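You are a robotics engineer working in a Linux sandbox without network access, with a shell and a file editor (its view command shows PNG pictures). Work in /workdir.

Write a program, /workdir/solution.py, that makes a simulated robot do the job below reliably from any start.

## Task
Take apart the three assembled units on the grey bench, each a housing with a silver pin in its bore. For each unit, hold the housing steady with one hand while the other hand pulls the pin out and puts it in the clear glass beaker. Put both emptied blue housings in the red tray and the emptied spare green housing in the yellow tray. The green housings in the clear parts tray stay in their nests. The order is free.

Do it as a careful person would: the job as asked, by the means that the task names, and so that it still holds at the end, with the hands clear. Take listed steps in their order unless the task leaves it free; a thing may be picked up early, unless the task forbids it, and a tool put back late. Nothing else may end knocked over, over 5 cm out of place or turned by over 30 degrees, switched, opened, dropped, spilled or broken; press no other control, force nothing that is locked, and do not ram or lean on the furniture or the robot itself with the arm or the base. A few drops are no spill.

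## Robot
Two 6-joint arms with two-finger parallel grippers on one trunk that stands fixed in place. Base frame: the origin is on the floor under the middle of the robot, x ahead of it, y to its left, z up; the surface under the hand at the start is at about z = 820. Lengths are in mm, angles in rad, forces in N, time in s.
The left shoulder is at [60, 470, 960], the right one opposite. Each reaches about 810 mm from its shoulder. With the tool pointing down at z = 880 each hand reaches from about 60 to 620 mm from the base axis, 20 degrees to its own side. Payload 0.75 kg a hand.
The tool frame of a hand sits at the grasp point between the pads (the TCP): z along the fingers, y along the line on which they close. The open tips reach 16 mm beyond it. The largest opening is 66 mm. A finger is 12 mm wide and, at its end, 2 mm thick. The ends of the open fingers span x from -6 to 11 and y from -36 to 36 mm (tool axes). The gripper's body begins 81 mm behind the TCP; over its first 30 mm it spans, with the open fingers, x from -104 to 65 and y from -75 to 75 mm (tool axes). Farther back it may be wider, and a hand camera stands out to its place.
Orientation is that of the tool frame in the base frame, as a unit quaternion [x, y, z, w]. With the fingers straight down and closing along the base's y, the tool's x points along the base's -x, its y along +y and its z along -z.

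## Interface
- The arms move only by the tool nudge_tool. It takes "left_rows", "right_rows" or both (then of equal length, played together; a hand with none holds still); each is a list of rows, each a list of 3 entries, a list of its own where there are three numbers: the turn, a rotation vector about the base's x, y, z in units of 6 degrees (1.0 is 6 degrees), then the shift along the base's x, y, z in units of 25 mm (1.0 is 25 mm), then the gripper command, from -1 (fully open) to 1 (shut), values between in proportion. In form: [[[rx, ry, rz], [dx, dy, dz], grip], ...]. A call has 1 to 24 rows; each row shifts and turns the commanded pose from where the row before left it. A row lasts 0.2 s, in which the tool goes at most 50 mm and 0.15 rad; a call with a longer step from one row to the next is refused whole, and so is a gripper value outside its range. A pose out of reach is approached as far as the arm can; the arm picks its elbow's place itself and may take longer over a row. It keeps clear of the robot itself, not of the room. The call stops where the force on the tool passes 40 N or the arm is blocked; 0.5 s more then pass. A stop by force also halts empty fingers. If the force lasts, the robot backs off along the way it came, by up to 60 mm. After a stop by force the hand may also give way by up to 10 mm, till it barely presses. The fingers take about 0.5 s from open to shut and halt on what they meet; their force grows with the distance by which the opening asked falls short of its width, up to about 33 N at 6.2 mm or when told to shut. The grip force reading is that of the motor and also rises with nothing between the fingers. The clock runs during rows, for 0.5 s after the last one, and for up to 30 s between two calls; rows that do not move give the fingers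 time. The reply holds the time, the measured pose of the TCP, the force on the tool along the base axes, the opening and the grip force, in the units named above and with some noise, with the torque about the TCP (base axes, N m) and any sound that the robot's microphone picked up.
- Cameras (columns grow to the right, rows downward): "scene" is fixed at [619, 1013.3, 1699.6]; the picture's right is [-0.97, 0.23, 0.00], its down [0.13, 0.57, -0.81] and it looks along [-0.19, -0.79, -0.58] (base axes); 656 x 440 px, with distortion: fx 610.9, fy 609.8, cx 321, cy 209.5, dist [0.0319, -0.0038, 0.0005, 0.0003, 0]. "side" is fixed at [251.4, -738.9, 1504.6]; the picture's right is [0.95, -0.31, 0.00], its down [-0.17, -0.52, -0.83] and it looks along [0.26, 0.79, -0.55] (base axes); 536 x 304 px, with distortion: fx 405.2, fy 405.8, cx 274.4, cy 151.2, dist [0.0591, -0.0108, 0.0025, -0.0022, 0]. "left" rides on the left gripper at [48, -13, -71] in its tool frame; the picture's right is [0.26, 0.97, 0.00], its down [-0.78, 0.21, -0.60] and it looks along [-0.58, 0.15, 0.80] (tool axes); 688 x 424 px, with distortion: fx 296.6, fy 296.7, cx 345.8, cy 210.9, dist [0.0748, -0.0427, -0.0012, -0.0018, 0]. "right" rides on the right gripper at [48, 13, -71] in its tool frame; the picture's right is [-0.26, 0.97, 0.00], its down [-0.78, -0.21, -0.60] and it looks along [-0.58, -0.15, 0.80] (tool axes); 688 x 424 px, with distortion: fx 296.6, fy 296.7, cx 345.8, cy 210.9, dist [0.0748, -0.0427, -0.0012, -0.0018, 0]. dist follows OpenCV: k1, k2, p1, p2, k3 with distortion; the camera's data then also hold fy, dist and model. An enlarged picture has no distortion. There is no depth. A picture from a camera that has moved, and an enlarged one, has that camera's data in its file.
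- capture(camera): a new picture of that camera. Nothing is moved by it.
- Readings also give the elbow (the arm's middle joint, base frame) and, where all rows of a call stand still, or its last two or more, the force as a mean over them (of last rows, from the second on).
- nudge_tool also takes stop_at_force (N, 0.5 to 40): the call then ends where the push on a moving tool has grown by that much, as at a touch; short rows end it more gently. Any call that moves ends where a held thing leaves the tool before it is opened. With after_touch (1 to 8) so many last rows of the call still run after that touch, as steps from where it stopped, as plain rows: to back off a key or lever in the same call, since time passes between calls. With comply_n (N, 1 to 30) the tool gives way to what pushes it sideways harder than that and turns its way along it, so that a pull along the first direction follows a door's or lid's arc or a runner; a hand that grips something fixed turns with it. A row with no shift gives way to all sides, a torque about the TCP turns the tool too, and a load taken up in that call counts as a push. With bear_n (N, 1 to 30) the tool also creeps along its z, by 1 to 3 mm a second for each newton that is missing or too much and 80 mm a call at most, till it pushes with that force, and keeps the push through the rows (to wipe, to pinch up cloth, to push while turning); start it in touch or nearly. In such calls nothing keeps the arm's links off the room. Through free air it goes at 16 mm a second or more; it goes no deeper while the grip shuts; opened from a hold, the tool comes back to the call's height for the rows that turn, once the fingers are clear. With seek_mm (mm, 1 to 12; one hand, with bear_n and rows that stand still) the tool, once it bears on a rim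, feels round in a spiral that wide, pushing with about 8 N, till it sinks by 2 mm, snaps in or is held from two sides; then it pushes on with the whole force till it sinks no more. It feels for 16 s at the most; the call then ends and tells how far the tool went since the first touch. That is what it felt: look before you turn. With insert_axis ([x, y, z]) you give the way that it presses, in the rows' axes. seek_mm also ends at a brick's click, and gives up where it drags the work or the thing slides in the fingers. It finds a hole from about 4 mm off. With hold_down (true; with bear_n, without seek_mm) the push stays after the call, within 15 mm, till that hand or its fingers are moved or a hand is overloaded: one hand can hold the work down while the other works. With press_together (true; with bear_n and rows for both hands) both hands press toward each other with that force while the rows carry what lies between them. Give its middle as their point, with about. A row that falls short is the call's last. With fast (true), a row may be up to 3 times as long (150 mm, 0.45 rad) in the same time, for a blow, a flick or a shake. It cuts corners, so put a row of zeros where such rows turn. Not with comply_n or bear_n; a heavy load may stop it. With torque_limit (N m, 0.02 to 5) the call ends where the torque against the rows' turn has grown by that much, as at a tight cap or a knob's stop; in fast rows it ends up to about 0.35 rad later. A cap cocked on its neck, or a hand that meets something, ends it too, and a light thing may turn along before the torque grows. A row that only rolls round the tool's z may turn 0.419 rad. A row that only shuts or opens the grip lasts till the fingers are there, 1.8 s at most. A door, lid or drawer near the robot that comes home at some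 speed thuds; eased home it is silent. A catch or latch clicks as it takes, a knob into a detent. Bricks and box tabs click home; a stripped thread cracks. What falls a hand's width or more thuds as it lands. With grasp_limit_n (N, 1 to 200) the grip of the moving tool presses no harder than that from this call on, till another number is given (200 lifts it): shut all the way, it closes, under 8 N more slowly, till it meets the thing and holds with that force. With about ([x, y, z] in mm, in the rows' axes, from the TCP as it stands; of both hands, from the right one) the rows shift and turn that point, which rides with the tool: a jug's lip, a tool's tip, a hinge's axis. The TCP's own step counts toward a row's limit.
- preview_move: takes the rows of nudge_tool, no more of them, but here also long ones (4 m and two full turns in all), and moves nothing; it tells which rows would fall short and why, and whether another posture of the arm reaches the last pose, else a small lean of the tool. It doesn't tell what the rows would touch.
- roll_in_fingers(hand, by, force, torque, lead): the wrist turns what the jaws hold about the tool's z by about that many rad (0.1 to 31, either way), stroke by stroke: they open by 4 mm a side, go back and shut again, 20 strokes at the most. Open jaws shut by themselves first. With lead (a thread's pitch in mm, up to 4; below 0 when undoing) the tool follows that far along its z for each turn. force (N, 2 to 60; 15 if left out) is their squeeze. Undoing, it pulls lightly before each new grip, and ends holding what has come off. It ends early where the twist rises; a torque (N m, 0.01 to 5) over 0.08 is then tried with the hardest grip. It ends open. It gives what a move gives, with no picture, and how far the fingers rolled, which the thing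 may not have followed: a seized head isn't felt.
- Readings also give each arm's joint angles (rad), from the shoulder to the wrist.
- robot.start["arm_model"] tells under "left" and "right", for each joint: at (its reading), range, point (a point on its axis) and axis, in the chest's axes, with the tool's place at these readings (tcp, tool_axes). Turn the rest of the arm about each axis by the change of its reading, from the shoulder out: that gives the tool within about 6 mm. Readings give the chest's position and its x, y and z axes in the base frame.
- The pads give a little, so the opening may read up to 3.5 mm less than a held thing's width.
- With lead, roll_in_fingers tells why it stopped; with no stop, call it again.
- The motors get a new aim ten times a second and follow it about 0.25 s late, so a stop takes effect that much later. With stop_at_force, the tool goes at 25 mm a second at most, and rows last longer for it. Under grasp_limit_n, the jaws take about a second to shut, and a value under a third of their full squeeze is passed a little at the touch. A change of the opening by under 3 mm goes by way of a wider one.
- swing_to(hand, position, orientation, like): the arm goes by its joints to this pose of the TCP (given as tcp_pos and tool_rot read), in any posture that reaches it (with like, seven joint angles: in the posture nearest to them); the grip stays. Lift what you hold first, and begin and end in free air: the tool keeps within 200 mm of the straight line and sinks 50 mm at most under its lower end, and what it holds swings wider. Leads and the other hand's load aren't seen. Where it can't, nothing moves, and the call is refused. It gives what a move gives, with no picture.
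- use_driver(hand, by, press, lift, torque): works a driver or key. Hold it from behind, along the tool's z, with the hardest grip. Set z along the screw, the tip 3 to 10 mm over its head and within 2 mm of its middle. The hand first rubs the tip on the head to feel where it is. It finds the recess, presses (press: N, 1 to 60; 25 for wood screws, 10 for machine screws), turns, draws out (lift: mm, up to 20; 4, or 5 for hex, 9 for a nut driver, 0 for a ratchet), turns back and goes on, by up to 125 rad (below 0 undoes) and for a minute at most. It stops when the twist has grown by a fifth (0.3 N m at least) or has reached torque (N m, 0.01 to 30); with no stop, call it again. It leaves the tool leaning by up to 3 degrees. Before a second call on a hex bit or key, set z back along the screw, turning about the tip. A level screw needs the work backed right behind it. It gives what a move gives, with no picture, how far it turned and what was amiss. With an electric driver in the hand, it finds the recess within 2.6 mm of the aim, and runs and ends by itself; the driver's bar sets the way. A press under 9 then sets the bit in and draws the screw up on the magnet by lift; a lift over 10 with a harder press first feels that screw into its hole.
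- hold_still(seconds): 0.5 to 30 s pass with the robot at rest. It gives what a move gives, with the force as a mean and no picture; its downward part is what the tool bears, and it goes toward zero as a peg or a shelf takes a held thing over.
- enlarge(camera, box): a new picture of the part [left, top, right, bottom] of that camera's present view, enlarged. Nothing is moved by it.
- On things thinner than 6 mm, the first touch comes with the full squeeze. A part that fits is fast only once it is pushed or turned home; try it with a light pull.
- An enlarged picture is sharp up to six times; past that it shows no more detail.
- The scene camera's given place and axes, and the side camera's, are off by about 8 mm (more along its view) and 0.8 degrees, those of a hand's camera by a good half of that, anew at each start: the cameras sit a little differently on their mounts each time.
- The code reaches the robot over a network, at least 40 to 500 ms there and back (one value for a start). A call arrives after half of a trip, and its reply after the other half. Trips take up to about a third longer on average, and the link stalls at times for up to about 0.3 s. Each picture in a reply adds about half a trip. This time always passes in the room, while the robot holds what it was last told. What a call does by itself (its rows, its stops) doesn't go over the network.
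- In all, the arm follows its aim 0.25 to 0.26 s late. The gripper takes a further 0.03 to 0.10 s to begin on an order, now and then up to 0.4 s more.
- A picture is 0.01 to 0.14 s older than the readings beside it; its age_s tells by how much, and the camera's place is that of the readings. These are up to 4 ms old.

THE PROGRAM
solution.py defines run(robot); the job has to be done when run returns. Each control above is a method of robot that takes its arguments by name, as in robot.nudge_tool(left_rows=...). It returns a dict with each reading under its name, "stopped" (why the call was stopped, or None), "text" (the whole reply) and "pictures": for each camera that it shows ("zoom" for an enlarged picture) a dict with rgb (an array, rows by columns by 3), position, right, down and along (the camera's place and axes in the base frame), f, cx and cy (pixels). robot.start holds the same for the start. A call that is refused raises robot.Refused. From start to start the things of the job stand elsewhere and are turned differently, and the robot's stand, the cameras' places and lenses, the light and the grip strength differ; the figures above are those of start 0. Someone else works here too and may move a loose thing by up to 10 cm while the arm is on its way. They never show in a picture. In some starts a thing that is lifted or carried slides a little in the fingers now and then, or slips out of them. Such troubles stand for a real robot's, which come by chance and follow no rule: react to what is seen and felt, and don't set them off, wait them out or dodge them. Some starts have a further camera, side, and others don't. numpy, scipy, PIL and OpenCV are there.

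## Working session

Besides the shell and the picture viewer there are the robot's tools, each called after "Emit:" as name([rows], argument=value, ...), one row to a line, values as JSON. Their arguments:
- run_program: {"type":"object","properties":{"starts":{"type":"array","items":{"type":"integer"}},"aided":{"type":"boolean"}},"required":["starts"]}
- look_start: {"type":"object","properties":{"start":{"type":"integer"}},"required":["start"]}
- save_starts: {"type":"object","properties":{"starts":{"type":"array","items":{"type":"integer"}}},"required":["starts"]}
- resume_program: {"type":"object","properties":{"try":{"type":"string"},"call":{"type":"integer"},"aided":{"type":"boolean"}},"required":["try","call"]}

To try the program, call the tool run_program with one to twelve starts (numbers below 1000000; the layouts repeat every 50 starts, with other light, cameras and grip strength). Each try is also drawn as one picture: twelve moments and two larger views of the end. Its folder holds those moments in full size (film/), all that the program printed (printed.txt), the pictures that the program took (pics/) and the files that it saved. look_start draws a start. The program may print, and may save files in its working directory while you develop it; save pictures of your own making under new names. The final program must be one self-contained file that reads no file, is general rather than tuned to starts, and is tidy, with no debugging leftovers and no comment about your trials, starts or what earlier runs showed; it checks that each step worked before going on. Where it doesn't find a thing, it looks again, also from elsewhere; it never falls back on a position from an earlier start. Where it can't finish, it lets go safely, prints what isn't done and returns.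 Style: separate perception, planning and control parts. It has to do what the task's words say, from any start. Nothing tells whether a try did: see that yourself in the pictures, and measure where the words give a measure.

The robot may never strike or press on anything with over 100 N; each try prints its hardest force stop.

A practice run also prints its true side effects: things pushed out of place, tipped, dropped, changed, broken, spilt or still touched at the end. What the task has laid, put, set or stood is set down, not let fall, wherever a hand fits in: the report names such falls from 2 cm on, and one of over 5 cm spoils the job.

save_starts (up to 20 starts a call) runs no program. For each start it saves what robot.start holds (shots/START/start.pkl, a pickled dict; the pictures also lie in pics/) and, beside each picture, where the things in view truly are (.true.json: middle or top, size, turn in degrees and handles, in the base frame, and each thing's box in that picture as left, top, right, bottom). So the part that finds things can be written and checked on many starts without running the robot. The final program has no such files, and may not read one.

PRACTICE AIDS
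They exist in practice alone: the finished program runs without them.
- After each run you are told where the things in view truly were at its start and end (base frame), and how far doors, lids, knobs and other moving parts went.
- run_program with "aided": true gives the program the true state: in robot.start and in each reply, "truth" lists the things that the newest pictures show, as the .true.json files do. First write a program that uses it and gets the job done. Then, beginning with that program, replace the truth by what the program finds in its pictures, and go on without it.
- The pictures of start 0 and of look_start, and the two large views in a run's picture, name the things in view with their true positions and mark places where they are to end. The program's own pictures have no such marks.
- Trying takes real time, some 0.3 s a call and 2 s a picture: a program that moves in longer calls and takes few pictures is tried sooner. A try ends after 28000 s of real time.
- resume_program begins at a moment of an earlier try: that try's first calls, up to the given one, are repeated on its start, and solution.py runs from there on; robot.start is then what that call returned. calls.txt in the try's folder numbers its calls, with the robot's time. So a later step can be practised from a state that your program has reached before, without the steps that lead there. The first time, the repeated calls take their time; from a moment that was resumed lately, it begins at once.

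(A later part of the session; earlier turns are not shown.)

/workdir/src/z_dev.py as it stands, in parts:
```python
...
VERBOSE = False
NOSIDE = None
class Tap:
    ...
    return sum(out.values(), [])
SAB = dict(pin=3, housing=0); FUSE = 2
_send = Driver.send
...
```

```bash
cd /workdir; cat src/f_drive.py; cat src/e_plan.py
```

```text
# ======================================================================================
# Control: single motions
# ======================================================================================

ROW_SHIFT, ROW_TURN, ROWS_PER_CALL = 25.0, 6.0, 24  # a row's units, and the most rows in a call
LONGEST_SHIFT, LONGEST_TURN = 45.0, 7.5
STRETCHED = 35.0  # with the elbow bent less than this, friction alone can read as a stopping force
MOST_TRIM = 0.5  # of a joint's aim; it bounds the push of a hand that is blocked
SAG_PER_LEVER = np.array([0, 2.3, 1.0, 5.8, 3.3, 0])
PLAY, PLAY_PER_LEVER = np.array([0.19, 0.59, 0.31, 0.21, 0.28, 0.28]), np.array([0, 1.06, 0.56, 0, 0, 0])


def give(arm, posture):
    """How far weight takes each joint past its aim, and the play that friction leaves it either way."""
    levers = arm.linkage.levers(posture)
    return SAG_PER_LEVER * levers, PLAY + PLAY_PER_LEVER * np.abs(levers)


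def resting_aim(arm):
    """The commanded pose that just bears the arm's weight where it is."""
    return arm.linkage.tool(arm.posture - give(arm, arm.posture)[0])


def grips(arm, width):
    """Whether the fingers rest on something this wide; their pads give a little."""
    return width - 4.5 < arm.opening < width + 3


class Driver:
    """Moves the arms and takes pictures, and keeps the world up to date with both."""

    def __init__(self, robot, world):
        self.robot, self.world = robot, world
        self.read(robot.start)
        self.grip, self.shut, self.aim, self.trim, self.trail, self.stated_mount = {}, {}, {}, {}, {}, {}
        for name, arm in world.arms.items():
            self.grip[arm], self.shut[arm] = -1.0, False
            self.aim[arm] = resting_aim(arm)  # the commanded pose
            self.trim[arm] = np.zeros(6)  # what the joints have lately needed beyond their give
            self.trail[arm] = []  # the poses by which the hand came in among the things
            camera = View(robot.start["pictures"][name], arm).stated
            arm.mount = self.stated_mount[arm] = arm.pose.inverse() @ camera

    def read(self, reply):
        for name, arm in self.world.arms.items():
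            tool = Pose(np.array(reply[name + "_tcp_pos"], float),
                        Rotation.from_quat(reply[name + "_tool_rot"]).as_matrix())
            self.world.arm_moved(arm, arm.linkage.posture(tool))
            arm.opening = reply[name + "_grip_width"]
        return reply

    def send(self, arm, aims, restarts=2):
        """Take the arm's aim through these poses, and make sure that the hand keeps its load."""
        steps = []
        for start, end in zip([self.aim[arm]] + aims, aims):
            change = start.change_to(end)
            parts = int(max(length(change[:3]) / LONGEST_TURN, length(change[3:]) / LONGEST_SHIFT)) + 1
            steps += [change / parts] * parts
        for first in range(0, len(steps), ROWS_PER_CALL):
            batch = steps[first:first + ROWS_PER_CALL]
            rows = [[(step[:3] / ROW_TURN).tolist(), (step[3:] / ROW_SHIFT).tolist(), self.grip[arm]]
                    for step in batch]
            try:
                reply = self.read(self.robot.nudge_tool(**{arm.name + "_rows": rows}))
            except self.robot.Refused as refusal:
                raise Setback(f"the {arm.name} arm refused a move: {refusal}") from refusal
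            self.aim[arm] = functools.reduce(Pose.varied, batch, self.aim[arm])
            stopped = reply["stopped"] or ""
            if stopped:
                self.aim[arm], self.trim[arm] = resting_aim(arm), np.zeros(6)
            if arm.load and ("left the tool" in stopped or not grips(arm, arm.load.width)):
                self.world.unload(arm)
                raise Setback(f"the {arm.name} hand lost its load")
            if "force" in stopped and restarts and arm.posture[2] < STRETCHED:
                reached = np.argmin([length(aim.p - self.aim[arm].p) for aim in aims])
                self.send(arm, aims[reached:], restarts - 1)
                return
            if stopped:
                raise Setback(f"the {arm.name} arm was {stopped}")

    def play(self, arm, postures):
        """Pass through postures, taking up each joint's play where it changes direction."""
        previous, (sag, play) = arm.posture, give(arm, arm.posture)
        lead = np.clip(arm.linkage.posture(self.aim[arm]) + sag - self.trim[arm] - previous, -play, play)
        self.trim[arm] *= np.exp(-np.abs(postures[-1] - previous).max() / 40)
        aims = []
        for posture in postures:
            sag, play = give(arm, posture)
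            lead = np.clip(lead + 15 * (posture - previous), -play, play)
            aims.append(arm.linkage.tool(posture - sag + self.trim[arm] + lead))
            previous = posture
        self.send(arm, aims)

    def fly(self, arm, postures):
        """Move through free air, where any miss shows that the aim is not quite where it is reckoned."""
        self.play(arm, postures)
        miss = arm.linkage.tool(postures[-1]).change_to(arm.linkage.tool(arm.posture))
        self.aim[arm] = self.aim[arm].varied(miss * (0.3 if length(miss[3:]) < 6 else 0.8))

    def go(self, arm, pose, within=None, step=12.0, tries=5):
        """Move the tool along a straight line, then close the gap that friction has left.

        Returns what remains of the gap at the fingertips.
        """
        for _ in range(1 + tries if within else 1):
            postures = straight(arm, [arm.pose, pose], step)
            if not all(allowed(posture, spare=0) for posture in postures):
                raise Setback(f"the {arm.name} arm cannot follow its path")
            self.play(arm, postures)
            self.trim[arm] = np.clip(self.trim[arm] + (postures[-1] - arm.posture) / 2, -MOST_TRIM, MOST_TRIM)
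            miss = length(arm.pose.place(TIPS) - pose.place(TIPS))
            if within and miss < within and length(turn_between(arm.pose.R, pose.R)) < within:
                break
        return miss

    def advance(self, arm, pose, within, step=8.0):
        """Go in among the things, and remember the way back."""
        self.trail[arm].append(arm.pose)
        if self.go(arm, pose, within, step) > within + 4:
            raise Setback(f"the {arm.name} hand did not get to its place")

    def lower(self, arm, pose):
        """Go down in short stages, so as not to press on what is in the way; return the height left."""
        start = arm.pose
        self.trail[arm].append(start)
        change = start.change_to(pose)
        stages = int(length(change[3:]) / 7) + 1
        for share in np.arange(1, stages + 1) / stages:
            stop = start.varied(share * change)
            self.go(arm, stop, within=3.0 if share < 1 else 2.0, step=7.0, tries=1)
            if arm.pose.place(TIPS)[2] > stop.place(TIPS)[2] + 3.5:
                height = arm.pose.place(TIPS)[2] - pose.place(TIPS)[2]
                self.relax(arm, 0.7)
                return height
        return 0.0

    def retreat(self, arm):
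        while self.trail[arm]:
            self.go(arm, self.trail[arm].pop(), within=6.0, step=10.0, tries=3)

    def relax(self, arm, share=1.0):
        """Give up a share of the push on what the hand touches."""
        self.trim[arm] *= 1 - share
        self.send(arm, [self.aim[arm].varied(share * self.aim[arm].change_to(resting_aim(arm)))])

    def touch_down(self, arm, depth):
        """Rest the hand lightly on what is less than this depth below."""
        goal = arm.pose.shifted(-depth * UP)
        for share in (0.7, 0.4, 0.2):
            self.go(arm, goal, step=4.0)
            touch = arm.pose.place(TIPS)[2]
            self.relax(arm, share)
            if arm.pose.place(TIPS)[2] < min(touch + 1, goal.place(TIPS)[2] + 0.8 * depth):
                return

    def aim_opening(self, arm, opening, shut=False):
        """Set the opening that the fingers take during the next move."""
        self.grip[arm], self.shut[arm] = 1 - 2 * opening / FULL_OPENING, shut

    def set_opening(self, arm, opening, shut=False):
        """Open or shut the fingers; return the width at which they came to rest."""
        self.aim_opening(arm, opening, shut)
        self.send(arm, [self.aim[arm]])
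        return arm.opening

    def picture(self, name):
        """A new view from a hand's camera or a fixed one."""
        picture = self.robot.capture(camera=name)["pictures"][name]
        if name not in SIDES:
            return View(picture, self.world.cameras[name])
        arm = self.world.arms[name]
        view = View(picture, arm)
        view.posture = arm.linkage.posture(view.stated @ self.stated_mount[arm].inverse())
        self.world.arm_moved(arm, view.posture)
        arm.hide_fingers(view)
        return view

    def close_up(self, name, point, reach):
        """An enlarged view from a fixed camera of what lies within reach of a point."""
        camera = self.world.cameras[name]
        size = camera.overview.size
        half = size / size[1] * min(reach * camera.overview.scale_at(point), size[1] / 2)
        middle = np.clip(camera.overview.pixels(point), half, size - half)
        corners = [int(value) for value in np.r_[middle - half, middle + half]]
        return View(self.robot.enlarge(camera=name, box=corners)["pictures"]["zoom"], camera)

    def look(self, name):
        view = self.picture(name)
        self.world.observe(view)
        return view


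# ======================================================================================
# Planning: room to move
# ======================================================================================

LOWEST_JOINTS = np.array([-170.0, -90.0, 14.0, -168.0, 8.0, -172.0])
HIGHEST_JOINTS = np.array([170.0, 80.5, 163.0, 168.0, 124.0, 172.0])
BASE_PLATE_EDGE = (188.0, 843.0)  # x and z of the front of the plate on which the arms stand
CLUTTER_HEIGHT = 68.0  # of the switch boxes and plugs that stand beside the trays
BARE_AHEAD, BARE_ASIDE = 125.0, 255.0  # how far from the units' middle the bench is free of them
EXTENT = {"blue": (29, 24, 57), "green": (29, 24, 48), "beaker": (40, 40, 95),
          "red": (63, 95, 35), "yellow": (63, 95, 35)}
TRAVEL_GAP = 22.0


def skin(corners, spacing):
    """Points spread over the surface of a convex part."""
    points = []
    for first, second, third in corners[ConvexHull(corners).simplices]:
        longest = max(length(second - first), length(third - first), length(third - second))
        count = int(longest / spacing * 1.5) + 1
        points += [first + (i * (second - first) + j * (third - first)) / count
                   for i in range(count + 1) for j in range(count + 1 - i)]
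    points = np.vstack([corners, points])
    return points[np.unique(np.round(points / spacing), axis=0, return_index=True)[1]]


@functools.lru_cache(maxsize=None)
def hand_skin(side):
    """Surface points of a shut hand in the tool frame, and which way each moves as it opens."""
    parts = [(skin(part, 9.0), 0) for part in body_parts(side)]
    parts += [(skin(part, spacing), sign)
              for sign in (-1, 1) for part, spacing in zip(finger_parts(sign), (3.5, 8.0))]
    return (np.vstack([points for points, _ in parts]),
            np.concatenate([np.full(len(points), sign) for points, sign in parts]))


def hand_points(arm, opening):
    points, signs = hand_skin(arm.side)
    return points + np.outer(signs, [0, opening / 2, 0])


FOREARM_SKIN = np.vstack([circle(30.0, z, 10) for z in np.arange(0, FOREARM + 30, 20)])
HOUSING_SKIN = {colour: np.vstack([skin(part, 6.0) for part in SOLIDS[colour]]) for colour in TRAY_FOR}
PIN_SKIN = {colour: skin(PIN_SOLID[colour], 6.0) for colour in TRAY_FOR}


def load_skin(load):
    return load.grip.place((HOUSING_SKIN if load.housing else PIN_SKIN)[load.colour])


def arm_cloud(arm, posture, opening):
    """The hand and forearm, ready for distance queries."""
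    forearm = arm.linkage.forearm(posture + arm.errors[:6]).place(FOREARM_SKIN)
    return cKDTree(np.vstack([arm.pose_at(posture).place(hand_points(arm, opening)), forearm]))


def thing_gap(thing, points):
    """The least distance of points, given in a thing's frame, from its walls and top."""
    def prism(sideways, top):
        above = points[:, 2] - top
        return (np.hypot(np.maximum(sideways, 0), np.maximum(above, 0))
                + np.minimum(np.maximum(sideways, above), 0)).min()

    radius = np.hypot(points[:, 0], points[:, 1])
    if thing.kind == "beaker":
        return prism(np.maximum(BEAKER_BORE - radius, radius - BEAKER_SPOUT), BEAKER_HEIGHT + 1)
    if thing.kind not in TRAY_FOR:
        inset = TRAY_TAPER * np.clip(1 - points[:, 2] / TRAY_HEIGHT, 0, 1) + 1
        return prism(np.abs(rectangle_gap(points, TRAY_WIDTH, TRAY_LENGTH, 12) + inset) - 1.5, TRAY_HEIGHT)
    return min(prism(rectangle_gap(points, FLANGE_LENGTH, FLANGE_WIDTH, 8), FLANGE_HEIGHT),
               prism(radius - BOSS_RADIUS[thing.kind], BOSS_HEIGHT[thing.kind]),
               prism(radius - PIN_RADIUS, PIN_LENGTH[thing.kind] * thing.with_pin))


def allowed(posture, spare=4.0):
    return bool(np.all(posture > LOWEST_JOINTS + spare) and np.all(posture < HIGHEST_JOINTS - spare / 2))


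def strain(posture):
    """Grows as the elbow or the wrist comes close to straight, where the arm is hard to steer."""
    elbow, roll, pitch = posture[2:5]
    return max(0, 40 - elbow) / 10 + max(0, 34 - elbow) / 2 + max(0, 28 - pitch) / 10 + abs(roll) / 200


def straight(arm, poses, step=12.0):
    """The postures that take the fingertips along straight lines from the first pose to the last."""
    postures = []
    for start, end in zip(poses, poses[1:]):
        tips = start.place(TIPS)
        shift, rotation = end.place(TIPS) - tips, turn_between(start.R, end.R)
        count = int(max(length(shift), 3 * length(rotation)) / step) + 1
        postures += [arm.posture_for(start.turned(share * rotation, tips).shifted(share * shift))
                     for share in np.arange(1, count + 1) / count]
    return postures


class Room:
    """The space that one arm has among the things and, if asked, beside the other arm."""

    def __init__(self, world, arm, without=(), beside_other=False):
        self.arm, self.row = arm, world.row
        self.things = [(thing, thing.footing) for thing in world.things
                       if thing not in without and not thing.carried]
        self.trays = [tray.footing for tray in world.all_of(*TRAY_FOR.values())]
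        other = world.other(arm)
        self.partner = arm_cloud(other, other.posture, other.opening) if beside_other else None

    def gap(self, pose, opening, load=None, airborne=False):
        """The hand's clearance, up to 30. Unless airborne, its fingertips and load may be on the bench."""
        own = hand_points(self.arm, opening)
        points = pose.place(own if load is None else np.vstack([own, load]))
        heights = points[:, 2] if airborne else points[:len(own)][own[:, 2] < -25, 2]
< truncated lines 305-496 >
...      grasp = hand_pose(tips, heading, FLANGE_TILT, TIPS)
            options.append((room.effort([grasp]) + (skew / 10) ** 2, grasp, (skew / 10) ** 2))
    return cheapest(options, lambda grasp, extra: approach(room, footing, grasp, FULL_OPENING, extra))


def plan_pull(world, arm, unit, footing, hold, tilt_costs):
    """The way to grip the pin near its top and lift it clear of the bore, beside the holder."""
    room = Room(world, arm, [unit])
    holder = arm_cloud(hold.arm, hold.arm.posture_for(footing @ hold.stops[-1]), FLANGE_WIDTH)
    footing = in_line_with(footing, footing @ hold.stops[-1])
    hand = hand_points(arm, PIN_OPENING)
    point = footing.p + (PIN_LENGTH[unit.kind] - PIN_GRIP) * UP

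    def crowding(poses):
        gap = min(holder.query(pose.place(hand), distance_upper_bound=21)[0].min() for pose in poses)
        return max(0, 20 - gap) / 3 if gap > 11 else np.inf

    def work_out(grasp, exits, tilt):
        pin = grasp.local(footing.place(PIN_SKIN[unit.kind]))
        leaving = room.cost([grasp] + exits, 2 * PIN_RADIUS, 6.0, pin)
        reach = approach(room, footing, grasp, PIN_OPENING) if leaving < np.inf else None
        if reach:
            reach.cost = (max(reach.cost, leaving) + tilt_costs[tilt]
                          + crowding([footing @ pose for pose in reach.stops] + exits))
            reach.exits = [footing.inverse() @ pose for pose in exits]
        return reach

    options = []
    for tilt, heading in itertools.product(tilt_costs, headings(arm, point, 48, 12)):
        grasp = hand_pose(point, heading, tilt)
        lifted = grasp.shifted((BOSS_HEIGHT[unit.kind] + PULL) * UP)
        exits = [lifted, lifted.shifted(35 * UP - 30 * along(heading))]
        effort = room.effort([grasp] + exits)
        if effort < np.inf:
            options.append((effort + tilt_costs[tilt] + crowding([grasp]), grasp, exits, tilt))
    return cheapest(options, work_out)


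def landing_levels(pins, spot, margins):
    """How high a pin would land on some others at this bearing, were it thicker by each margin."""
    points = np.vstack([np.zeros((0, 3))] + [pin.pose().place(PIN_SKIN[pin.colour]) for pin in pins])
    gaps = np.linalg.norm((points - AT_WALL * along(spot))[:, :2], axis=1) - PIN_RADIUS
    return np.array([points[gaps < margin, 2].max(initial=BEAKER_FLOOR) for margin in margins])


def drop_spots(pins, blocked=()):
    """Bearings along the beaker's wall, each with a cost for how high this pin and the next may land."""
    def likely_level(spot, others):
        return landing_levels(others, spot, (-1, 1, 3, 5, 7)).mean()

    spots = range(0, 360, 10)
    levels = {spot: likely_level(spot, pins) for spot in spots
              if all(abs(wrap(spot - bad)) > 25 for bad in blocked)}
    if len(pins) == 1:
        for spot, level in levels.items():
            landed = Pin("blue", np.r_[AT_WALL * along(spot) + (level + PIN_LENGTH["blue"] / 2) * UP, UP])
            levels[spot] += min(likely_level(last, pins + [landed]) for last in spots[::2])
    costs = {}
    for spot in sorted(levels, key=levels.get):
        if len(costs) < 6 and all(abs(wrap(spot - other)) > (15 if pins else 55) for other in costs):
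            costs[spot] = (levels[spot] - min(levels.values())) / 4
    return costs


def plan_drop(world, arm, colour, grip, spots, beside_other=False):
    """The way that lowers a pin, held at `grip` in the tool frame, deepest into the beaker.

    The pin leans inward as it is let go, so that it lands on its inner edge and rocks toward the wall.
    """
    beaker = world.the("beaker")
    centre = standing(*beaker.pose.p[:2])
    room = Room(world, arm, [beaker], beside_other)
    pin = grip.place(PIN_SKIN[colour])
    fingers = hand_points(arm, RELEASE_OPENING)
    fingers = fingers[fingers[:, 2] > -60]
    summit, = landing_levels(world.dropped, 0, [np.inf])
    aside = np.interp(summit, (65, 90), (3, AT_WALL - 2))  # over the rim; a high pile is passed at the wall

    def on_spot(spot, heading):
        foot = centre.p + AT_WALL * along(spot)
        return holding_upright(grip, foot, heading).turned(PIN_LEAN * along(spot - 90), foot)

    def over_rim(spot, heading, lean):
        upright = holding_upright(grip, centre.p + (BEAKER_HEIGHT + PULL) * UP + aside * along(spot), heading)
        return upright.turned(lean * along(heading - 90), upright.place(PADS))

    def work_out(spot, heading, foot, lean, extra):
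        above, down = over_rim(spot, heading, lean), on_spot(spot, heading).shifted(foot * UP)
        stops = [above.shifted(5 * UP - 60 * along(heading)), above, down.shifted(max(8, 70 - foot) * UP),
                 down.shifted(WALL_PUSH * along(spot))]
        cost = room.cost(stops, RELEASE_OPENING, 10.0, pin) + extra
        return Reach(arm, [centre.inverse() @ pose for pose in stops], RELEASE_OPENING, cost)

    options = []
    for spot, heading in itertools.product(spots, headings(arm, centre.p, 48, 12)):
        effort = room.effort([on_spot(spot, heading).shifted(70 * UP)])
        if effort == np.inf:
            continue
        points, foot = centre.local(on_spot(spot, heading).place(fingers)), 80.0
        pile, = landing_levels(world.dropped, spot, [-1])
        while foot > pile + 5 and thing_gap(beaker, points + (foot - 2) * UP) > 1.5:
            foot -= 2
        for lean in (0, 6, 12):
            extra = spots[spot] + foot / 5 + lean / 8
            options.append((max(effort, room.effort([over_rim(spot, heading, lean)])) + extra,
                            spot, heading, foot, lean, extra))
    return cheapest(options, work_out)


def plan_fetch(world, pin):
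    """The grip on a stray pin from which it can be put in the beaker, or else at least be put aside."""
    spots = drop_spots(world.dropped)

    def own_grasp(depth, heading, tilt, roll):
        return hand_pose((pin.size - depth) * UP, heading, tilt, roll=roll)

    @functools.lru_cache(maxsize=None)
    def dropping_cost(arm, depth, tilt, roll):
        dropping = plan_drop(world, arm, pin.colour, own_grasp(depth, 0, tilt, roll).inverse(), spots)
        return dropping.cost if dropping else 60.0 - depth

    def work_out(room, grasp, extra):
        return (approach(room, pin.footing, grasp, PIN_OPENING, extra, 4.0)
                or approach(room, pin.footing, grasp, PIN_OPENING - 12, extra + 6, 1.0))

    options = []
    for room, end, depth, heading, tilt, roll in itertools.product(
            [Room(world, arm) for arm in world.arms.values()], (1, -1), (FETCH_GRIP, pin.size / 2),
            range(0, 360, 15), (42, 52, 62, 72, 82, 90), (0, 180)):
        grasp = pin.pose(end) @ own_grasp(depth, heading, tilt, roll)
        if abs(grasp.R[2, 1]) < 0.27 and grasp.R[2, 2] < -0.4 and room.effort([grasp]) < np.inf:
            extra = dropping_cost(room.arm, depth, tilt, roll) + roll / 90 + 20 * abs(grasp.R[2, 1])
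            options.append((room.effort([grasp]) + extra, room, grasp, extra))
    return cheapest(options, work_out)


def boss_grasps(arm, housing, tilts):
    point = housing.footing.p + BOSS_GRIP * UP
    return [(hand_pose(point, heading, tilt), tilt)
            for tilt in tilts for heading in headings(arm, point, 60, 20)]


@dataclass(eq=False)
class Parting:
    """How a unit is taken apart; if there is a slide, it first takes the unit to the footing."""
    unit: Thing
    footing: Pose
    hold: Reach
    pull: Reach
    cost: float
    slide: Reach = None


class PartingPlanner:
    """Chooses the next unit, which hand holds it and which pulls, and where to slide it if need be."""

    def __init__(self, world, units):
        self.world, self.units, self.tilt_costs = world, units, {}
        spots = drop_spots(world.dropped)
        for colour, arm in itertools.product({unit.kind for unit in self.units}, world.arms.values()):
            drops = {tilt: plan_drop(world, arm, colour,
                                     hand_pose((PIN_LENGTH[colour] - PIN_GRIP) * UP, 0, tilt).inverse(),
                                     spots) for tilt in PIN_TILTS}
            risk = 5.0 if colour == "green" and not world.dropped else 0.0  # the short pin topples when alone
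            self.tilt_costs[colour, arm] = {tilt: drop.cost + risk for tilt, drop in drops.items() if drop}

    def next(self):
        in_place = cheapest([(0, unit, unit.footing) for unit in self.units], self.at)
        if in_place and in_place.cost < self.least_cost(in_place.unit) + 7:
            return in_place
        partings = filter(None, (in_place, self.after_slide()))
        return min(partings, key=lambda parting: parting.cost, default=None)

    def least_cost(self, unit):
        return min(self.least_cost_with(unit, arm) for arm in self.world.arms.values())

    def least_cost_with(self, unit, puller):
        return min(self.tilt_costs[unit.kind, puller].values(), default=np.inf)

    def at(self, unit, footing):
        def with_puller(puller):
            hold = plan_hold(self.world, self.world.other(puller), unit, footing)
            tilt_costs = self.tilt_costs[unit.kind, puller]
            pull = hold and plan_pull(self.world, puller, unit, footing, hold, tilt_costs)
            return pull and Parting(unit, footing, hold, pull, hold.cost + pull.cost)

        options = [(self.least_cost_with(unit, arm), arm) for arm in self.world.arms.values()]
        return cheapest(options, with_puller)

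    def after_slide(self):
        def work_out(unit, goal, effort):
            parting = self.at(unit, goal) if self.free_to_slide(unit, goal) else None
            if parting:
                parting.slide, parting.cost = self.slide_grip(unit, goal), parting.cost + effort
            return parting if parting and parting.slide else None

        options = []
        for unit in self.units:
            start, square = unit.footing, wrap(90 - unit.footing.yaw, 180)
            twists = (square, square - 25, square + 25)
            for dx, dy, twist in itertools.product(SLIDES_AHEAD, SLIDES_ASIDE, twists):
                effort = 2 + length([dx, dy, twist]) / 40
                if start.p[0] + dx > self.world.row[0] - 50:
                    goal = standing(start.p[0] + dx, start.p[1] + dy, start.yaw + twist)
                    options.append((self.least_cost(unit) + 2.5 + effort, unit, goal, effort))
        return cheapest(options, work_out)

    def free_to_slide(self, unit, goal):
        change = unit.footing.change_to(goal)
        points = np.vstack([unit.footing.varied(share * change).place(HOUSING_SKIN[unit.kind][::3])
                            for share in np.linspace(0.2, 1, 9)])
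        return all(thing_gap(thing, thing.footing.local(points)) > 10
                   for thing in self.world.things if thing is not unit)

    def slide_grip(self, unit, goal):
        start = unit.footing

        def work_out(room, grasp):
            reach = approach(room, start, grasp, BOSS_OPENING)
            if reach:
                onward = [grasp] + [goal @ pose for pose in reach.stops[::-1]]
                reach.cost += room.cost(onward, BOSS_OPENING, 6.0)
            return reach

        rooms = [Room(self.world, arm, [unit]) for arm in self.world.arms.values()]
        return cheapest([(room.effort([grasp]) + room.effort([goal @ start.inverse() @ grasp]), room, grasp)
                         for room in rooms for grasp, _ in boss_grasps(room.arm, unit, (15, 30))], work_out)


def plan_set_down(world, arm, housing, grip):
    """The way that sets a housing, held at `grip` in the tool frame, in its tray, with room for the next."""
    footing = world.the(TRAY_FOR[housing.kind]).footing
    room = Room(world, arm, [housing])
    load, opening = grip.place(HOUSING_SKIN[housing.kind]), 2 * BOSS_RADIUS[housing.kind] + 12
    last = all(world.in_its_tray(other) for other in world.all_of(housing.kind) if other is not housing)

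    def work_out(stops, least, extra):
        cost = room.cost(stops, opening, least, load) + extra
        return Reach(arm, [footing.inverse() @ pose for pose in stops], opening, cost)

    options = []
    for x, y in itertools.product((0, -12, 12, -21, 21), (0, -24, 24, -36, 36, -47, 47)):
        spot, crowding = footing.place([x, y, TRAY_FLOOR]), 0 if last else (47 - abs(y)) / 2
        for heading in headings(arm, spot, 60, 15):
            down = holding_upright(grip, spot, heading)
            above = down.shifted((TRAY_HEIGHT + 12) * UP)
            stops = [above.shifted(23 * UP - 25 * along(heading)), above]
            effort = room.effort(stops + [down])
            for least, height, extra in SET_DOWN_FITS:
                options.append((effort + crowding + extra, stops + [down.shifted(height * UP)], least,
                                crowding + extra))
    return cheapest(options, work_out)


def plan_pick_up(world, housing):
    """The grip on an empty housing's boss from which its tray can be reached best."""
    tray = world.the(TRAY_FOR[housing.kind])
    for arm in sorted(world.arms.values(), key=lambda arm: length(tray.pose.p - arm.linkage.shoulder)):
        room = Room(world, arm, [housing])

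        @functools.lru_cache(maxsize=None)
        def placing_cost(tilt):
            placings = [plan_set_down(world, arm, housing, hand_pose(BOSS_GRIP * UP, heading, tilt).inverse())
                        for heading in (0, 90)]
            return min((placing.cost for placing in placings if placing), default=np.inf)

        def work_out(grasp):
            pick = approach(room, housing.footing, grasp, BOSS_OPENING)
            placing = pick and plan_set_down(world, arm, housing, pick.stops[-1].inverse())
            return placing and Reach(arm, pick.stops, pick.opening, pick.cost + placing.cost)

        best = cheapest([(room.effort([grasp]) + placing_cost(tilt) + 0.3, grasp)
                         for grasp, tilt in boss_grasps(arm, housing, (12, 22, 31, 39, 45))], work_out)
        if best:
            return best
    return None


def plan_put_aside(world, arm, load):
    """The way that stands a hand's load on a bare place of the bench; a pin may also be laid there."""
    room, rests = Room(world, arm, beside_other=True), [load.grip]
    if not load.housing:
        facing_hand = load.grip @ standing(0, 0, bearing(-load.grip.R[2]), PIN_LENGTH[load.colour] / 2)
        rests.append(facing_hand @ Pose(np.array([-PIN_RADIUS, 0, 0]), turn([0, 90, 0])))

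    def work_out(stops, extra):
        return Reach(arm, stops, FULL_OPENING, room.cost(stops, FULL_OPENING, 10.0, load_skin(load)) + extra)

    options = []
    for rest, ahead, aside, heading in itertools.product(
            rests, (0, -40), range(-200, 201, 40), range(0, 360, 20)):
        down = holding_upright(rest, np.r_[world.row + [ahead, aside], BENCH], heading)
        stops, extra = [down.shifted(70 * UP), down], 3.0 * rests.index(rest)
        options.append((room.effort(stops) + extra, stops, extra))
    return cheapest(options, work_out)
```

```bash
cd /workdir; sed -i 's/^SAB = dict(pin=3, housing=0)/SAB = dict(pin=0, housing=0)/; s/^NOSIDE = None/NOSIDE = False/' src/z_dev.py; sed -i 's/\btrials\b/variants/g' src/c_glass.py; grep -n "variants" src/*.py; dev/mk.sh; cat dev/p0.txt dev/p1.txt | tail -70; sed -n 100,300p src/e_plan.py
```

```text
src/c_glass.py:160:            variants = lies[:, None] + noise * freedom
src/c_glass.py:161:            variants[..., 3:] = unit_vectors(variants[..., 3:])
src/c_glass.py:162:            ratings = rate(variants.reshape(-1, 6), tolerance).reshape(shape)
src/c_glass.py:163:            lies = variants[np.arange(len(lies)), ratings.argmax(1)]
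2563 solution.py
35 g [0, -24, 3] e50 c0 | b [0, -36, 3] e39 c7 | b [12, 24, 3] e31 c8
30 b [0, -47, 3] e50 c1 | b [-12, 24, 3] e37 c1 | g [0, -24, 3] e31 c4
4 b [12, 47, 3] e37 c2 | b [-12, -24, 3] e35 c1 | g [0, 0, 3] e43 c0
25 b [0, 47, 3] e57 c0 | g [-12, 24, 3] e40 c0 | b [0, -24, 3] e44 c0
124 g [0, 0, 3] e40 c0 | b [21, -47, 13] e34 c21 | blue NONE [689.7 -72.6] -116
136 b [0, -47, 3] e66 c0 | b [12, 24, 3] e42 c0 | g [12, 36, 3] e19 c15
    def __init__(self, world, arm, without=(), beside_other=False):
        self.arm, self.row = arm, world.row
        self.things = [(thing, thing.footing) for thing in world.things
                       if thing not in without and not thing.carried]
        self.trays = [tray.footing for tray in world.all_of(*TRAY_FOR.values())]
        other = world.other(arm)
        self.partner = arm_cloud(other, other.posture, other.opening) if beside_other else None

    def gap(self, pose, opening, load=None, airborne=False):
        """The hand's clearance, up to 30. Unless airborne, its fingertips and load may be on the bench."""
        own = hand_points(self.arm, opening)
        points = pose.place(own if load is None else np.vstack([own, load]))
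        heights = points[:, 2] if airborne else points[:len(own)][own[:, 2] < -25, 2]
        gaps = [30.0, heights.min() - BENCH, (points[:, ::2] - BASE_PLATE_EDGE).max(1).min()]
        if self.partner is not None:
            gaps.append(self.partner.query(points, distance_upper_bound=30)[0].min())
        low = points[points[:, 2] < BENCH + BEAKER_HEIGHT + 30]
        for thing, footing in self.things:
            local = footing.local(low)
            close = (np.abs(local) < np.add(EXTENT[thing.kind], 30)).all(1)
            if close.any():
                gaps.append(thing_gap(thing, local[close]))
        return min(min(gaps), self.clutter_gap(low))

    def clutter_gap(self, points):
        """Away from the units and outside the trays, the bench is not known to be bare."""
        if self.row is not None:
            ahead, aside = (points[:, :2] - self.row).T
            points = points[(ahead > BARE_AHEAD) & (np.abs(aside) > BARE_ASIDE)]
        for tray in self.trays if len(points) else ():
            points = points[rectangle_gap(tray.local(points), TRAY_WIDTH, TRAY_LENGTH, 12) > 15]
        return points[:, 2].min(initial=np.inf) - BENCH - CLUTTER_HEIGHT

    def admits(self, pose):
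        """Whether the hand, as it is now, can wait in this pose."""
        load = self.arm.load and load_skin(self.arm.load)
        return self.effort([pose]) < np.inf and self.gap(pose, self.arm.opening, load, airborne=True) > 12

    def effort(self, poses):
        """The arm's strain in these poses; infinite if one of them is out of reach."""
        postures = [self.arm.posture_for(pose) for pose in poses]
        return max(map(strain, postures)) if all(map(allowed, postures)) else np.inf

    def cost(self, poses, opening, least, load=None):
        """The strain and risk of a straight path; infinite if it is out of reach or too narrow."""
        if self.effort(poses) == np.inf or self.gap(poses[-1], opening, load) < least:
            return np.inf
        postures = [self.arm.posture_for(poses[0])] + straight(self.arm, poses, 20.0)
        if not all(map(allowed, postures)) or np.abs(np.diff(postures, axis=0)).max() > 35:
            return np.inf
        narrowest = np.inf
        for posture in postures[::-1]:
            narrowest = min(narrowest, self.gap(self.arm.pose_at(posture), opening, load))
            if narrowest < least:
                return np.inf
        return max(map(strain, postures)) + max(0, least + 8 - narrowest) / 4


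def parked(world, arm):
    """A posture in which the arm is in nobody's way; a load stays above the bench, in case it slips."""
    if arm.load:
        place = np.r_[world.row + [0, 250 * arm.side], BENCH + 150]
        return arm.posture_for(hand_pose(place, bearing(place - arm.linkage.shoulder), 15))
    return np.array([-55.0 * arm.side, -20.0, 108.0, 0.0, 85.0, 0.0])


def route(world, arm, goal):
    """Postures that take the arm through free air to a goal posture."""
    room = Room(world, arm, beside_other=True)
    load = load_skin(arm.load) if arm.load else None

    def gap(posture):
        return room.gap(arm.pose_at(posture), arm.opening, load, airborne=True)

    def between(start, end):
        points = [arm.pose_at(posture).p for posture in np.linspace(start, end, 6)]
        distance = np.linalg.norm(np.diff(points, axis=0), axis=1).sum()
        return list(np.linspace(start, end, int(max(distance / 28, np.abs(end - start).max() / 5)) + 2)[1:])

    def raised(posture, angle):
        return [posture - [0, angle, 0, 0, 0, 0]] if angle else []

    needed = min(TRAVEL_GAP, gap(arm.posture) - 2, gap(goal) - 2)
    best = (-np.inf, None)
    for detour in ([], [parked(world, arm)]):
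        for first, last in ((0, 0), (0, 8), (8, 0), (8, 8), (16, 16), (26, 26)):
            stops = [arm.posture] + raised(arm.posture, first) + detour + raised(goal, last) + [goal]
            postures = [posture for pair in zip(stops, stops[1:]) for posture in between(*pair)]
            narrowest = min(map(gap, postures))
            if narrowest >= needed:
                return postures
            best = max(best, (narrowest, postures), key=lambda option: option[0])
    if best[0] < min(6.0, needed - 4):
        raise Setback(f"the {arm.name} arm has no free way")
    return best[1]


# ======================================================================================
# Planning: grips and placements
# ======================================================================================

FLANGE_GRIP, FLANGE_TILT = 15.5, 46.0  # how far before the bore the holder's fingertips stay; its lean
PIN_GRIP, FETCH_GRIP = 9.0, 15.0  # how far from its end a pin is gripped in its bore, and on the bench
BOSS_GRIP = FLANGE_HEIGHT + 10  # how high a housing is gripped to be moved
PIN_TILTS = (42, 47, 52, 57, 62)  # a steeper hand would meet the holder
PIN_OPENING, BOSS_OPENING, RELEASE_OPENING = 46.0, 58.0, 29.5
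PULL = 20.0  # how far a pin's foot is lifted above the bore or the rim: it may have slid in the fingers
PIN_LEAN, WALL_PUSH = 7.0, 1.5  # of a pin as it is let go at the beaker's wall
SLIDES_AHEAD, SLIDES_ASIDE = (0, -22, -44, 30), (0, -35, 35, -70, 70, -120, 120, -180, 180)
# The gap to keep in a tray, the height at which a housing is let go, and what that choice costs.
SET_DOWN_FITS = ((5.0, 0.0, 0.0), (2.5, 0.0, 4.0), (2.5, 10.0, 18.0))
# How a hand that looks at a thing before gripping it is leant, drawn back and raised; the best comes first.
HOVERS = ((16, 70, 25), (8, 80, 22), (16, 40, 65), (0, 85, 15), (6, 20, 80))


@dataclass(eq=False)
class Reach:
    """An arm's way to a thing: tool poses in the frame of the thing's footing. The hand looks from the
    first stop, works at the last, and leaves by way of the exits."""
    arm: Arm
    stops: list
    opening: float
    cost: float
    exits: tuple = ()


def cheapest(options, work_out):
    """The cheapest work_out(*details) over options (bound, *details); none costs less than its bound."""
    best = None
    for bound, *details in sorted(options, key=lambda option: option[0]):
        if bound == np.inf or (best and bound > best.cost - 0.15):
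            break
        result = work_out(*details)
        if result and result.cost < (best.cost if best else np.inf):
            best = result
    return best


def hand_pose(point, heading, tilt, at=PADS, roll=0):
    """The tool with its point `at` on a world point and its fingers leaning toward a heading."""
    axes = turn([0, 0, heading]) @ turn([0, 180 - tilt, 0]) @ turn([0, 0, roll])
    return Pose(point - axes @ at, axes)


def holding_upright(grip, point, heading):
    """The tool that faces a heading and has what it holds at `grip` upright on a point."""
    held = grip.inverse()
    return standing(*point[:2], heading - bearing(held.R[:, 2]), point[2]) @ held


def headings(arm, point, widest, step):
    """Headings round the one straight away from the shoulder."""
    return bearing(point - arm.linkage.shoulder) + np.arange(-widest, widest + 1, step)


def approach(room, footing, grasp, opening, extra=0.0, least=6.0):
    """A reach that ends in a grasp pose and starts where the hand's camera shows the thing."""
    ahead, standoff = grasp.R[:, 2], max(0, grasp.place(TIPS)[2] - footing.p[2] - 10)
    near = grasp.shifted(12 * UP - 22 * ahead)
    cost = room.cost([near, grasp], opening, least)

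    def work_out(hover, effort):
        if room.cost([hover, near], opening, least + 3) < np.inf:
            stops = [footing.inverse() @ pose for pose in (hover, near, grasp)]
            return Reach(room.arm, stops, opening, effort + extra)
        return None

    options = []
    for rank, (lean, back, up) in enumerate(HOVERS):
        hover = grasp.turned(lean * grasp.R[:, 1], grasp.place(TIPS))
        hover = hover.shifted(up * UP - (back + standoff) * ahead)
        effort = max(cost, room.effort([hover])) + 0.3 * rank
        options.append((effort + extra, hover, effort))
    return cheapest(options, work_out)


def lookouts(world, arm, tool, point):
    """Poses, turned much like this one, in which the camera shows a point clear of the fingers and load."""
    room, row = Room(world, arm, beside_other=True), -0.46 if arm.load else -0.34
    too_flat = max(0, np.degrees(np.arccos(np.clip(-tool.R[2, 2], -1, 1))) - 55)
    tool = tool.turned(too_flat * along(bearing(tool.R[:, 2]) + 90), point)

    def lookout(across, lean):
        leaning, ray = tool.turned(lean * tool.R[:, 1], point), np.array([across * arm.side, row, 1.0])
        return leaning.shifted(point - (leaning @ arm.mount).place(180 * ray / length(ray)))

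    choices = ((lookout(across, lean) for lean in (12, 6, 0, -6)) for across in (-0.3, 0.53))
    return [pose for poses in choices for pose in itertools.islice(filter(room.admits, poses), 1)]


def in_line_with(footing, hand):
    """A housing's footing once the fingers have turned its flange square to them."""
    yaw = footing.yaw + wrap(bearing(hand.R[:, 2]) - footing.yaw, 180)
    return standing(*footing.p[:2], yaw, footing.p[2])


def plan_hold(world, arm, unit, footing):
    """The way to pinch one end of the flange, which leaves the pin free for the other hand."""
    room = Room(world, arm, [unit])
    options = []
    for end, skew in itertools.product((0, 180), (0, -7, 7, -13, 13)):
```

Emit:
run_program(starts=[34,35,36], aided=true)

```text
start 34: the program ran to its end; ended at 628 s after 319 calls; force stops 1, the hardest at 40 N; side effects: none; picture: runs/029_start34/film.png
truly, at the start (base frame, mm): bearing housing middle [360.0, -200.0, 831.0], turned -90.0 degrees; aluminium pin middle [360.0, -200.0, 848.0], turned -90.0 degrees; lab beaker middle [631.0, -23.0, 867.0], turned 21.0 degrees; bearing housing middle [360.0, -70.0, 831.0], turned -90.0 degrees; aluminium pin middle [360.0, -70.0, 848.0], turned -90.0 degrees; spare bearing housing middle [360.0, 60.0, 830.0], turned -90.0 degrees; short aluminium pin middle [360.0, 60.0, 844.0], turned -90.0 degrees; reject tray middle [494.0, -281.0, 839.0], turned -93.0 degrees; hold tray middle [508.0, 159.0, 837.0], turned 85.0 degrees; inspect button middle [555.0, 262.0, 880.0], slid to -0.0 (shut 0.0, open 4.0); laptop power plug middle [540.0, -397.0, 865.0], turned 90.0 degrees; recipe dial middle [555.0, 317.0, 880.0], turned to -45.0 degrees (shut -45.0, open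 45.0)
truly, at the end (base frame, mm): bearing housing middle [474.0, -280.0, 837.0], turned -81.0 degrees; aluminium pin middle [612.0, -21.0, 888.0], turned -151.0 degrees; lab beaker middle [629.0, -22.0, 867.0], turned 20.0 degrees; bearing housing middle [543.0, -275.0, 836.0], turned -92.0 degrees; aluminium pin middle [632.0, -22.0, 849.0], turned -143.0 degrees; spare bearing housing middle [546.0, 155.0, 834.0], turned -36.0 degrees; short aluminium pin middle [635.0, -30.0, 888.0], turned -145.0 degrees; reject tray middle [494.0, -281.0, 839.0], turned -93.0 degrees; hold tray middle [508.0, 159.0, 837.0], turned 85.0 degrees; recipe dial middle [555.0, 317.0, 880.0], turned to -45.0 degrees (shut -45.0, open 45.0); inspect button middle [555.0, 262.0, 880.0], slid to -0.0 (shut 0.0, open 4.0); laptop power plug middle [540.0, -397.0, 865.0], turned 90.0 degrees; beacon switch middle [555.0, 372.0, 880.0], turned to 90.0 degrees (shut 0.0, open 90.0); camera switch middle [555.0, 425.0, 880.0], turned to 90.0 degrees (shut 0.0, open 90.0); camera data plug middle [540.0, -483.0, 877.0], turned 90.0 degrees
truly, parts that move: inspect button slides from 0 (shut) to 4 (open) mm: -0 at the start, -0 to -0 on the way, -0 at the end; recipe dial turns from -45 (shut) to 45 (open) degrees: -45 at the start, -45 to -45 on the way, -45 at the end; beacon switch turns from 0 (shut) to 90 (open) degrees: 90 at the start, 90 to 90 on the way, 90 at the end; camera switch turns from 0 (shut) to 90 (open) degrees: 90 at the start, 90 to 90 on the way, 90 at the end
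Setback: the pin meets another in the beaker
Setback: the pin meets another in the beaker
Setback: the pin meets another in the beaker
Setback: the green housing has been moved
PINS ['r17 z68 t1', 'r3 z29 t59', 'r10 z68 t32'] True
['[41] STOP stopped in row 3 (right hand): the force on the tool passed its limit ']

start 35: the program ran to its end; ended at 508 s after 257 calls; force stops 0; side effects: none; picture: runs/029_start35/film.png
truly, at the start (base frame, mm): bearing housing middle [410.0, -100.0, 831.0], turned -90.0 degrees; aluminium pin middle [410.0, -100.0, 848.0], turned -90.0 degrees; lab beaker middle [652.0, 49.0, 867.0], turned 35.0 degrees; bearing housing middle [410.0, 30.0, 831.0], turned -90.0 degrees; aluminium pin middle [410.0, 30.0, 848.0], turned -90.0 degrees; spare bearing housing middle [410.0, 160.0, 830.0], turned -90.0 degrees; short aluminium pin middle [410.0, 160.0, 844.0], turned -90.0 degrees; reject tray middle [669.0, -138.0, 837.0], turned -20.0 degrees; hold tray middle [597.0, 231.0, 839.0], turned -59.0 degrees; laptop power plug middle [590.0, -297.0, 865.0], turned 90.0 degrees
truly, at the end (base frame, mm): bearing housing middle [657.0, -174.0, 835.0], turned -50.0 degrees; aluminium pin middle [670.0, 56.0, 850.0], turned -58.0 degrees; lab beaker middle [668.0, 53.0, 867.0], turned 30.0 degrees; bearing housing middle [688.0, -122.0, 835.0], turned -40.0 degrees; aluminium pin middle [680.0, 38.0, 888.0], turned -35.0 degrees; spare bearing housing middle [577.0, 220.0, 835.0], turned -81.0 degrees; short aluminium pin middle [682.0, 68.0, 887.0], turned -57.0 degrees; reject tray middle [669.0, -138.0, 837.0], turned -20.0 degrees; hold tray middle [597.0, 231.0, 839.0], turned -59.0 degrees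; laptop power plug middle [590.0, -297.0, 865.0], turned 90.0 degrees
truly, parts that move: inspect button slides from 0 (shut) to 4 (open) mm: -0 at the start, -0 to -0 on the way, -0 at the end; recipe dial turns from -45 (shut) to 45 (open) degrees: -45 at the start, -45 to -45 on the way, -45 at the end; beacon switch turns from 0 (shut) to 90 (open) degrees: 90 at the start, 90 to 90 on the way, 90 at the end; camera switch turns from 0 (shut) to 90 (open) degrees: 90 at the start, 90 to 90 on the way, 90 at the end
PINS ['r4 z30 t58', 'r19 z68 t1', 'r21 z67 t6'] True
[]

start 36: the program ran to its end; ended at 523 s after 282 calls; force stops 0; side effects: none; picture: runs/029_start36/film.png
truly, at the start (base frame, mm): bearing housing middle [360.0, -100.0, 831.0], turned -90.0 degrees; aluminium pin middle [360.0, -100.0, 848.0], turned -90.0 degrees; lab beaker middle [643.0, 54.0, 867.0], turned 5.0 degrees; bearing housing middle [360.0, 30.0, 831.0], turned -90.0 degrees; aluminium pin middle [360.0, 30.0, 848.0], turned -90.0 degrees; spare bearing housing middle [360.0, 160.0, 830.0], turned -90.0 degrees; short aluminium pin middle [360.0, 160.0, 844.0], turned -90.0 degrees; reject tray middle [572.0, -132.0, 837.0], turned -139.0 degrees; hold tray middle [520.0, 236.0, 837.0], turned -77.0 degrees; inspect button middle [555.0, 362.0, 880.0], slid to -0.0 (shut 0.0, open 4.0); recipe dial middle [555.0, 417.0, 880.0], turned to -45.0 degrees (shut -45.0, open 45.0); laptop power plug middle [540.0, -297.0, 865.0], turned 90.0 degrees
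truly, at the end (base frame, mm): bearing housing middle [601.0, -165.0, 835.0], turned -143.0 degrees; aluminium pin middle [658.0, 38.0, 852.0], turned -38.0 degrees; lab beaker middle [644.0, 51.0, 867.0], turned 5.0 degrees; bearing housing middle [555.0, -114.0, 835.0], turned -130.0 degrees; aluminium pin middle [628.0, 51.0, 852.0], turned -64.0 degrees; spare bearing housing middle [488.0, 218.0, 834.0], turned -75.0 degrees; short aluminium pin middle [648.0, 69.0, 848.0], turned -10.0 degrees; reject tray middle [572.0, -132.0, 837.0], turned -139.0 degrees; hold tray middle [520.0, 236.0, 837.0], turned -77.0 degrees; laptop power plug middle [540.0, -297.0, 865.0], turned 90.0 degrees; camera data plug middle [540.0, -383.0, 877.0], turned 90.0 degrees; inspect button middle [555.0, 362.0, 880.0], slid to -0.0 (shut 0.0, open 4.0); recipe dial middle [555.0, 417.0, 880.0], turned to -45.0 degrees (shut -45.0, open 45.0); beacon switch middle [555.0, 472.0, 880.0], turned to 90.0 degrees (shut 0.0, open 90.0)
truly, parts that move: inspect button slides from 0 (shut) to 4 (open) mm: -0 at the start, -0 to -0 on the way, -0 at the end; recipe dial turns from -45 (shut) to 45 (open) degrees: -45 at the start, -45 to -45 on the way, -45 at the end; beacon switch turns from 0 (shut) to 90 (open) degrees: 90 at the start, 90 to 90 on the way, 90 at the end; camera switch turns from 0 (shut) to 90 (open) degrees: 90 at the start, 90 to 90 on the way, 90 at the end
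Setback: the pin meets another in the beaker
PINS ['r19 z32 t0', 'r16 z32 t0', 'r18 z28 t0'] True
[]
```

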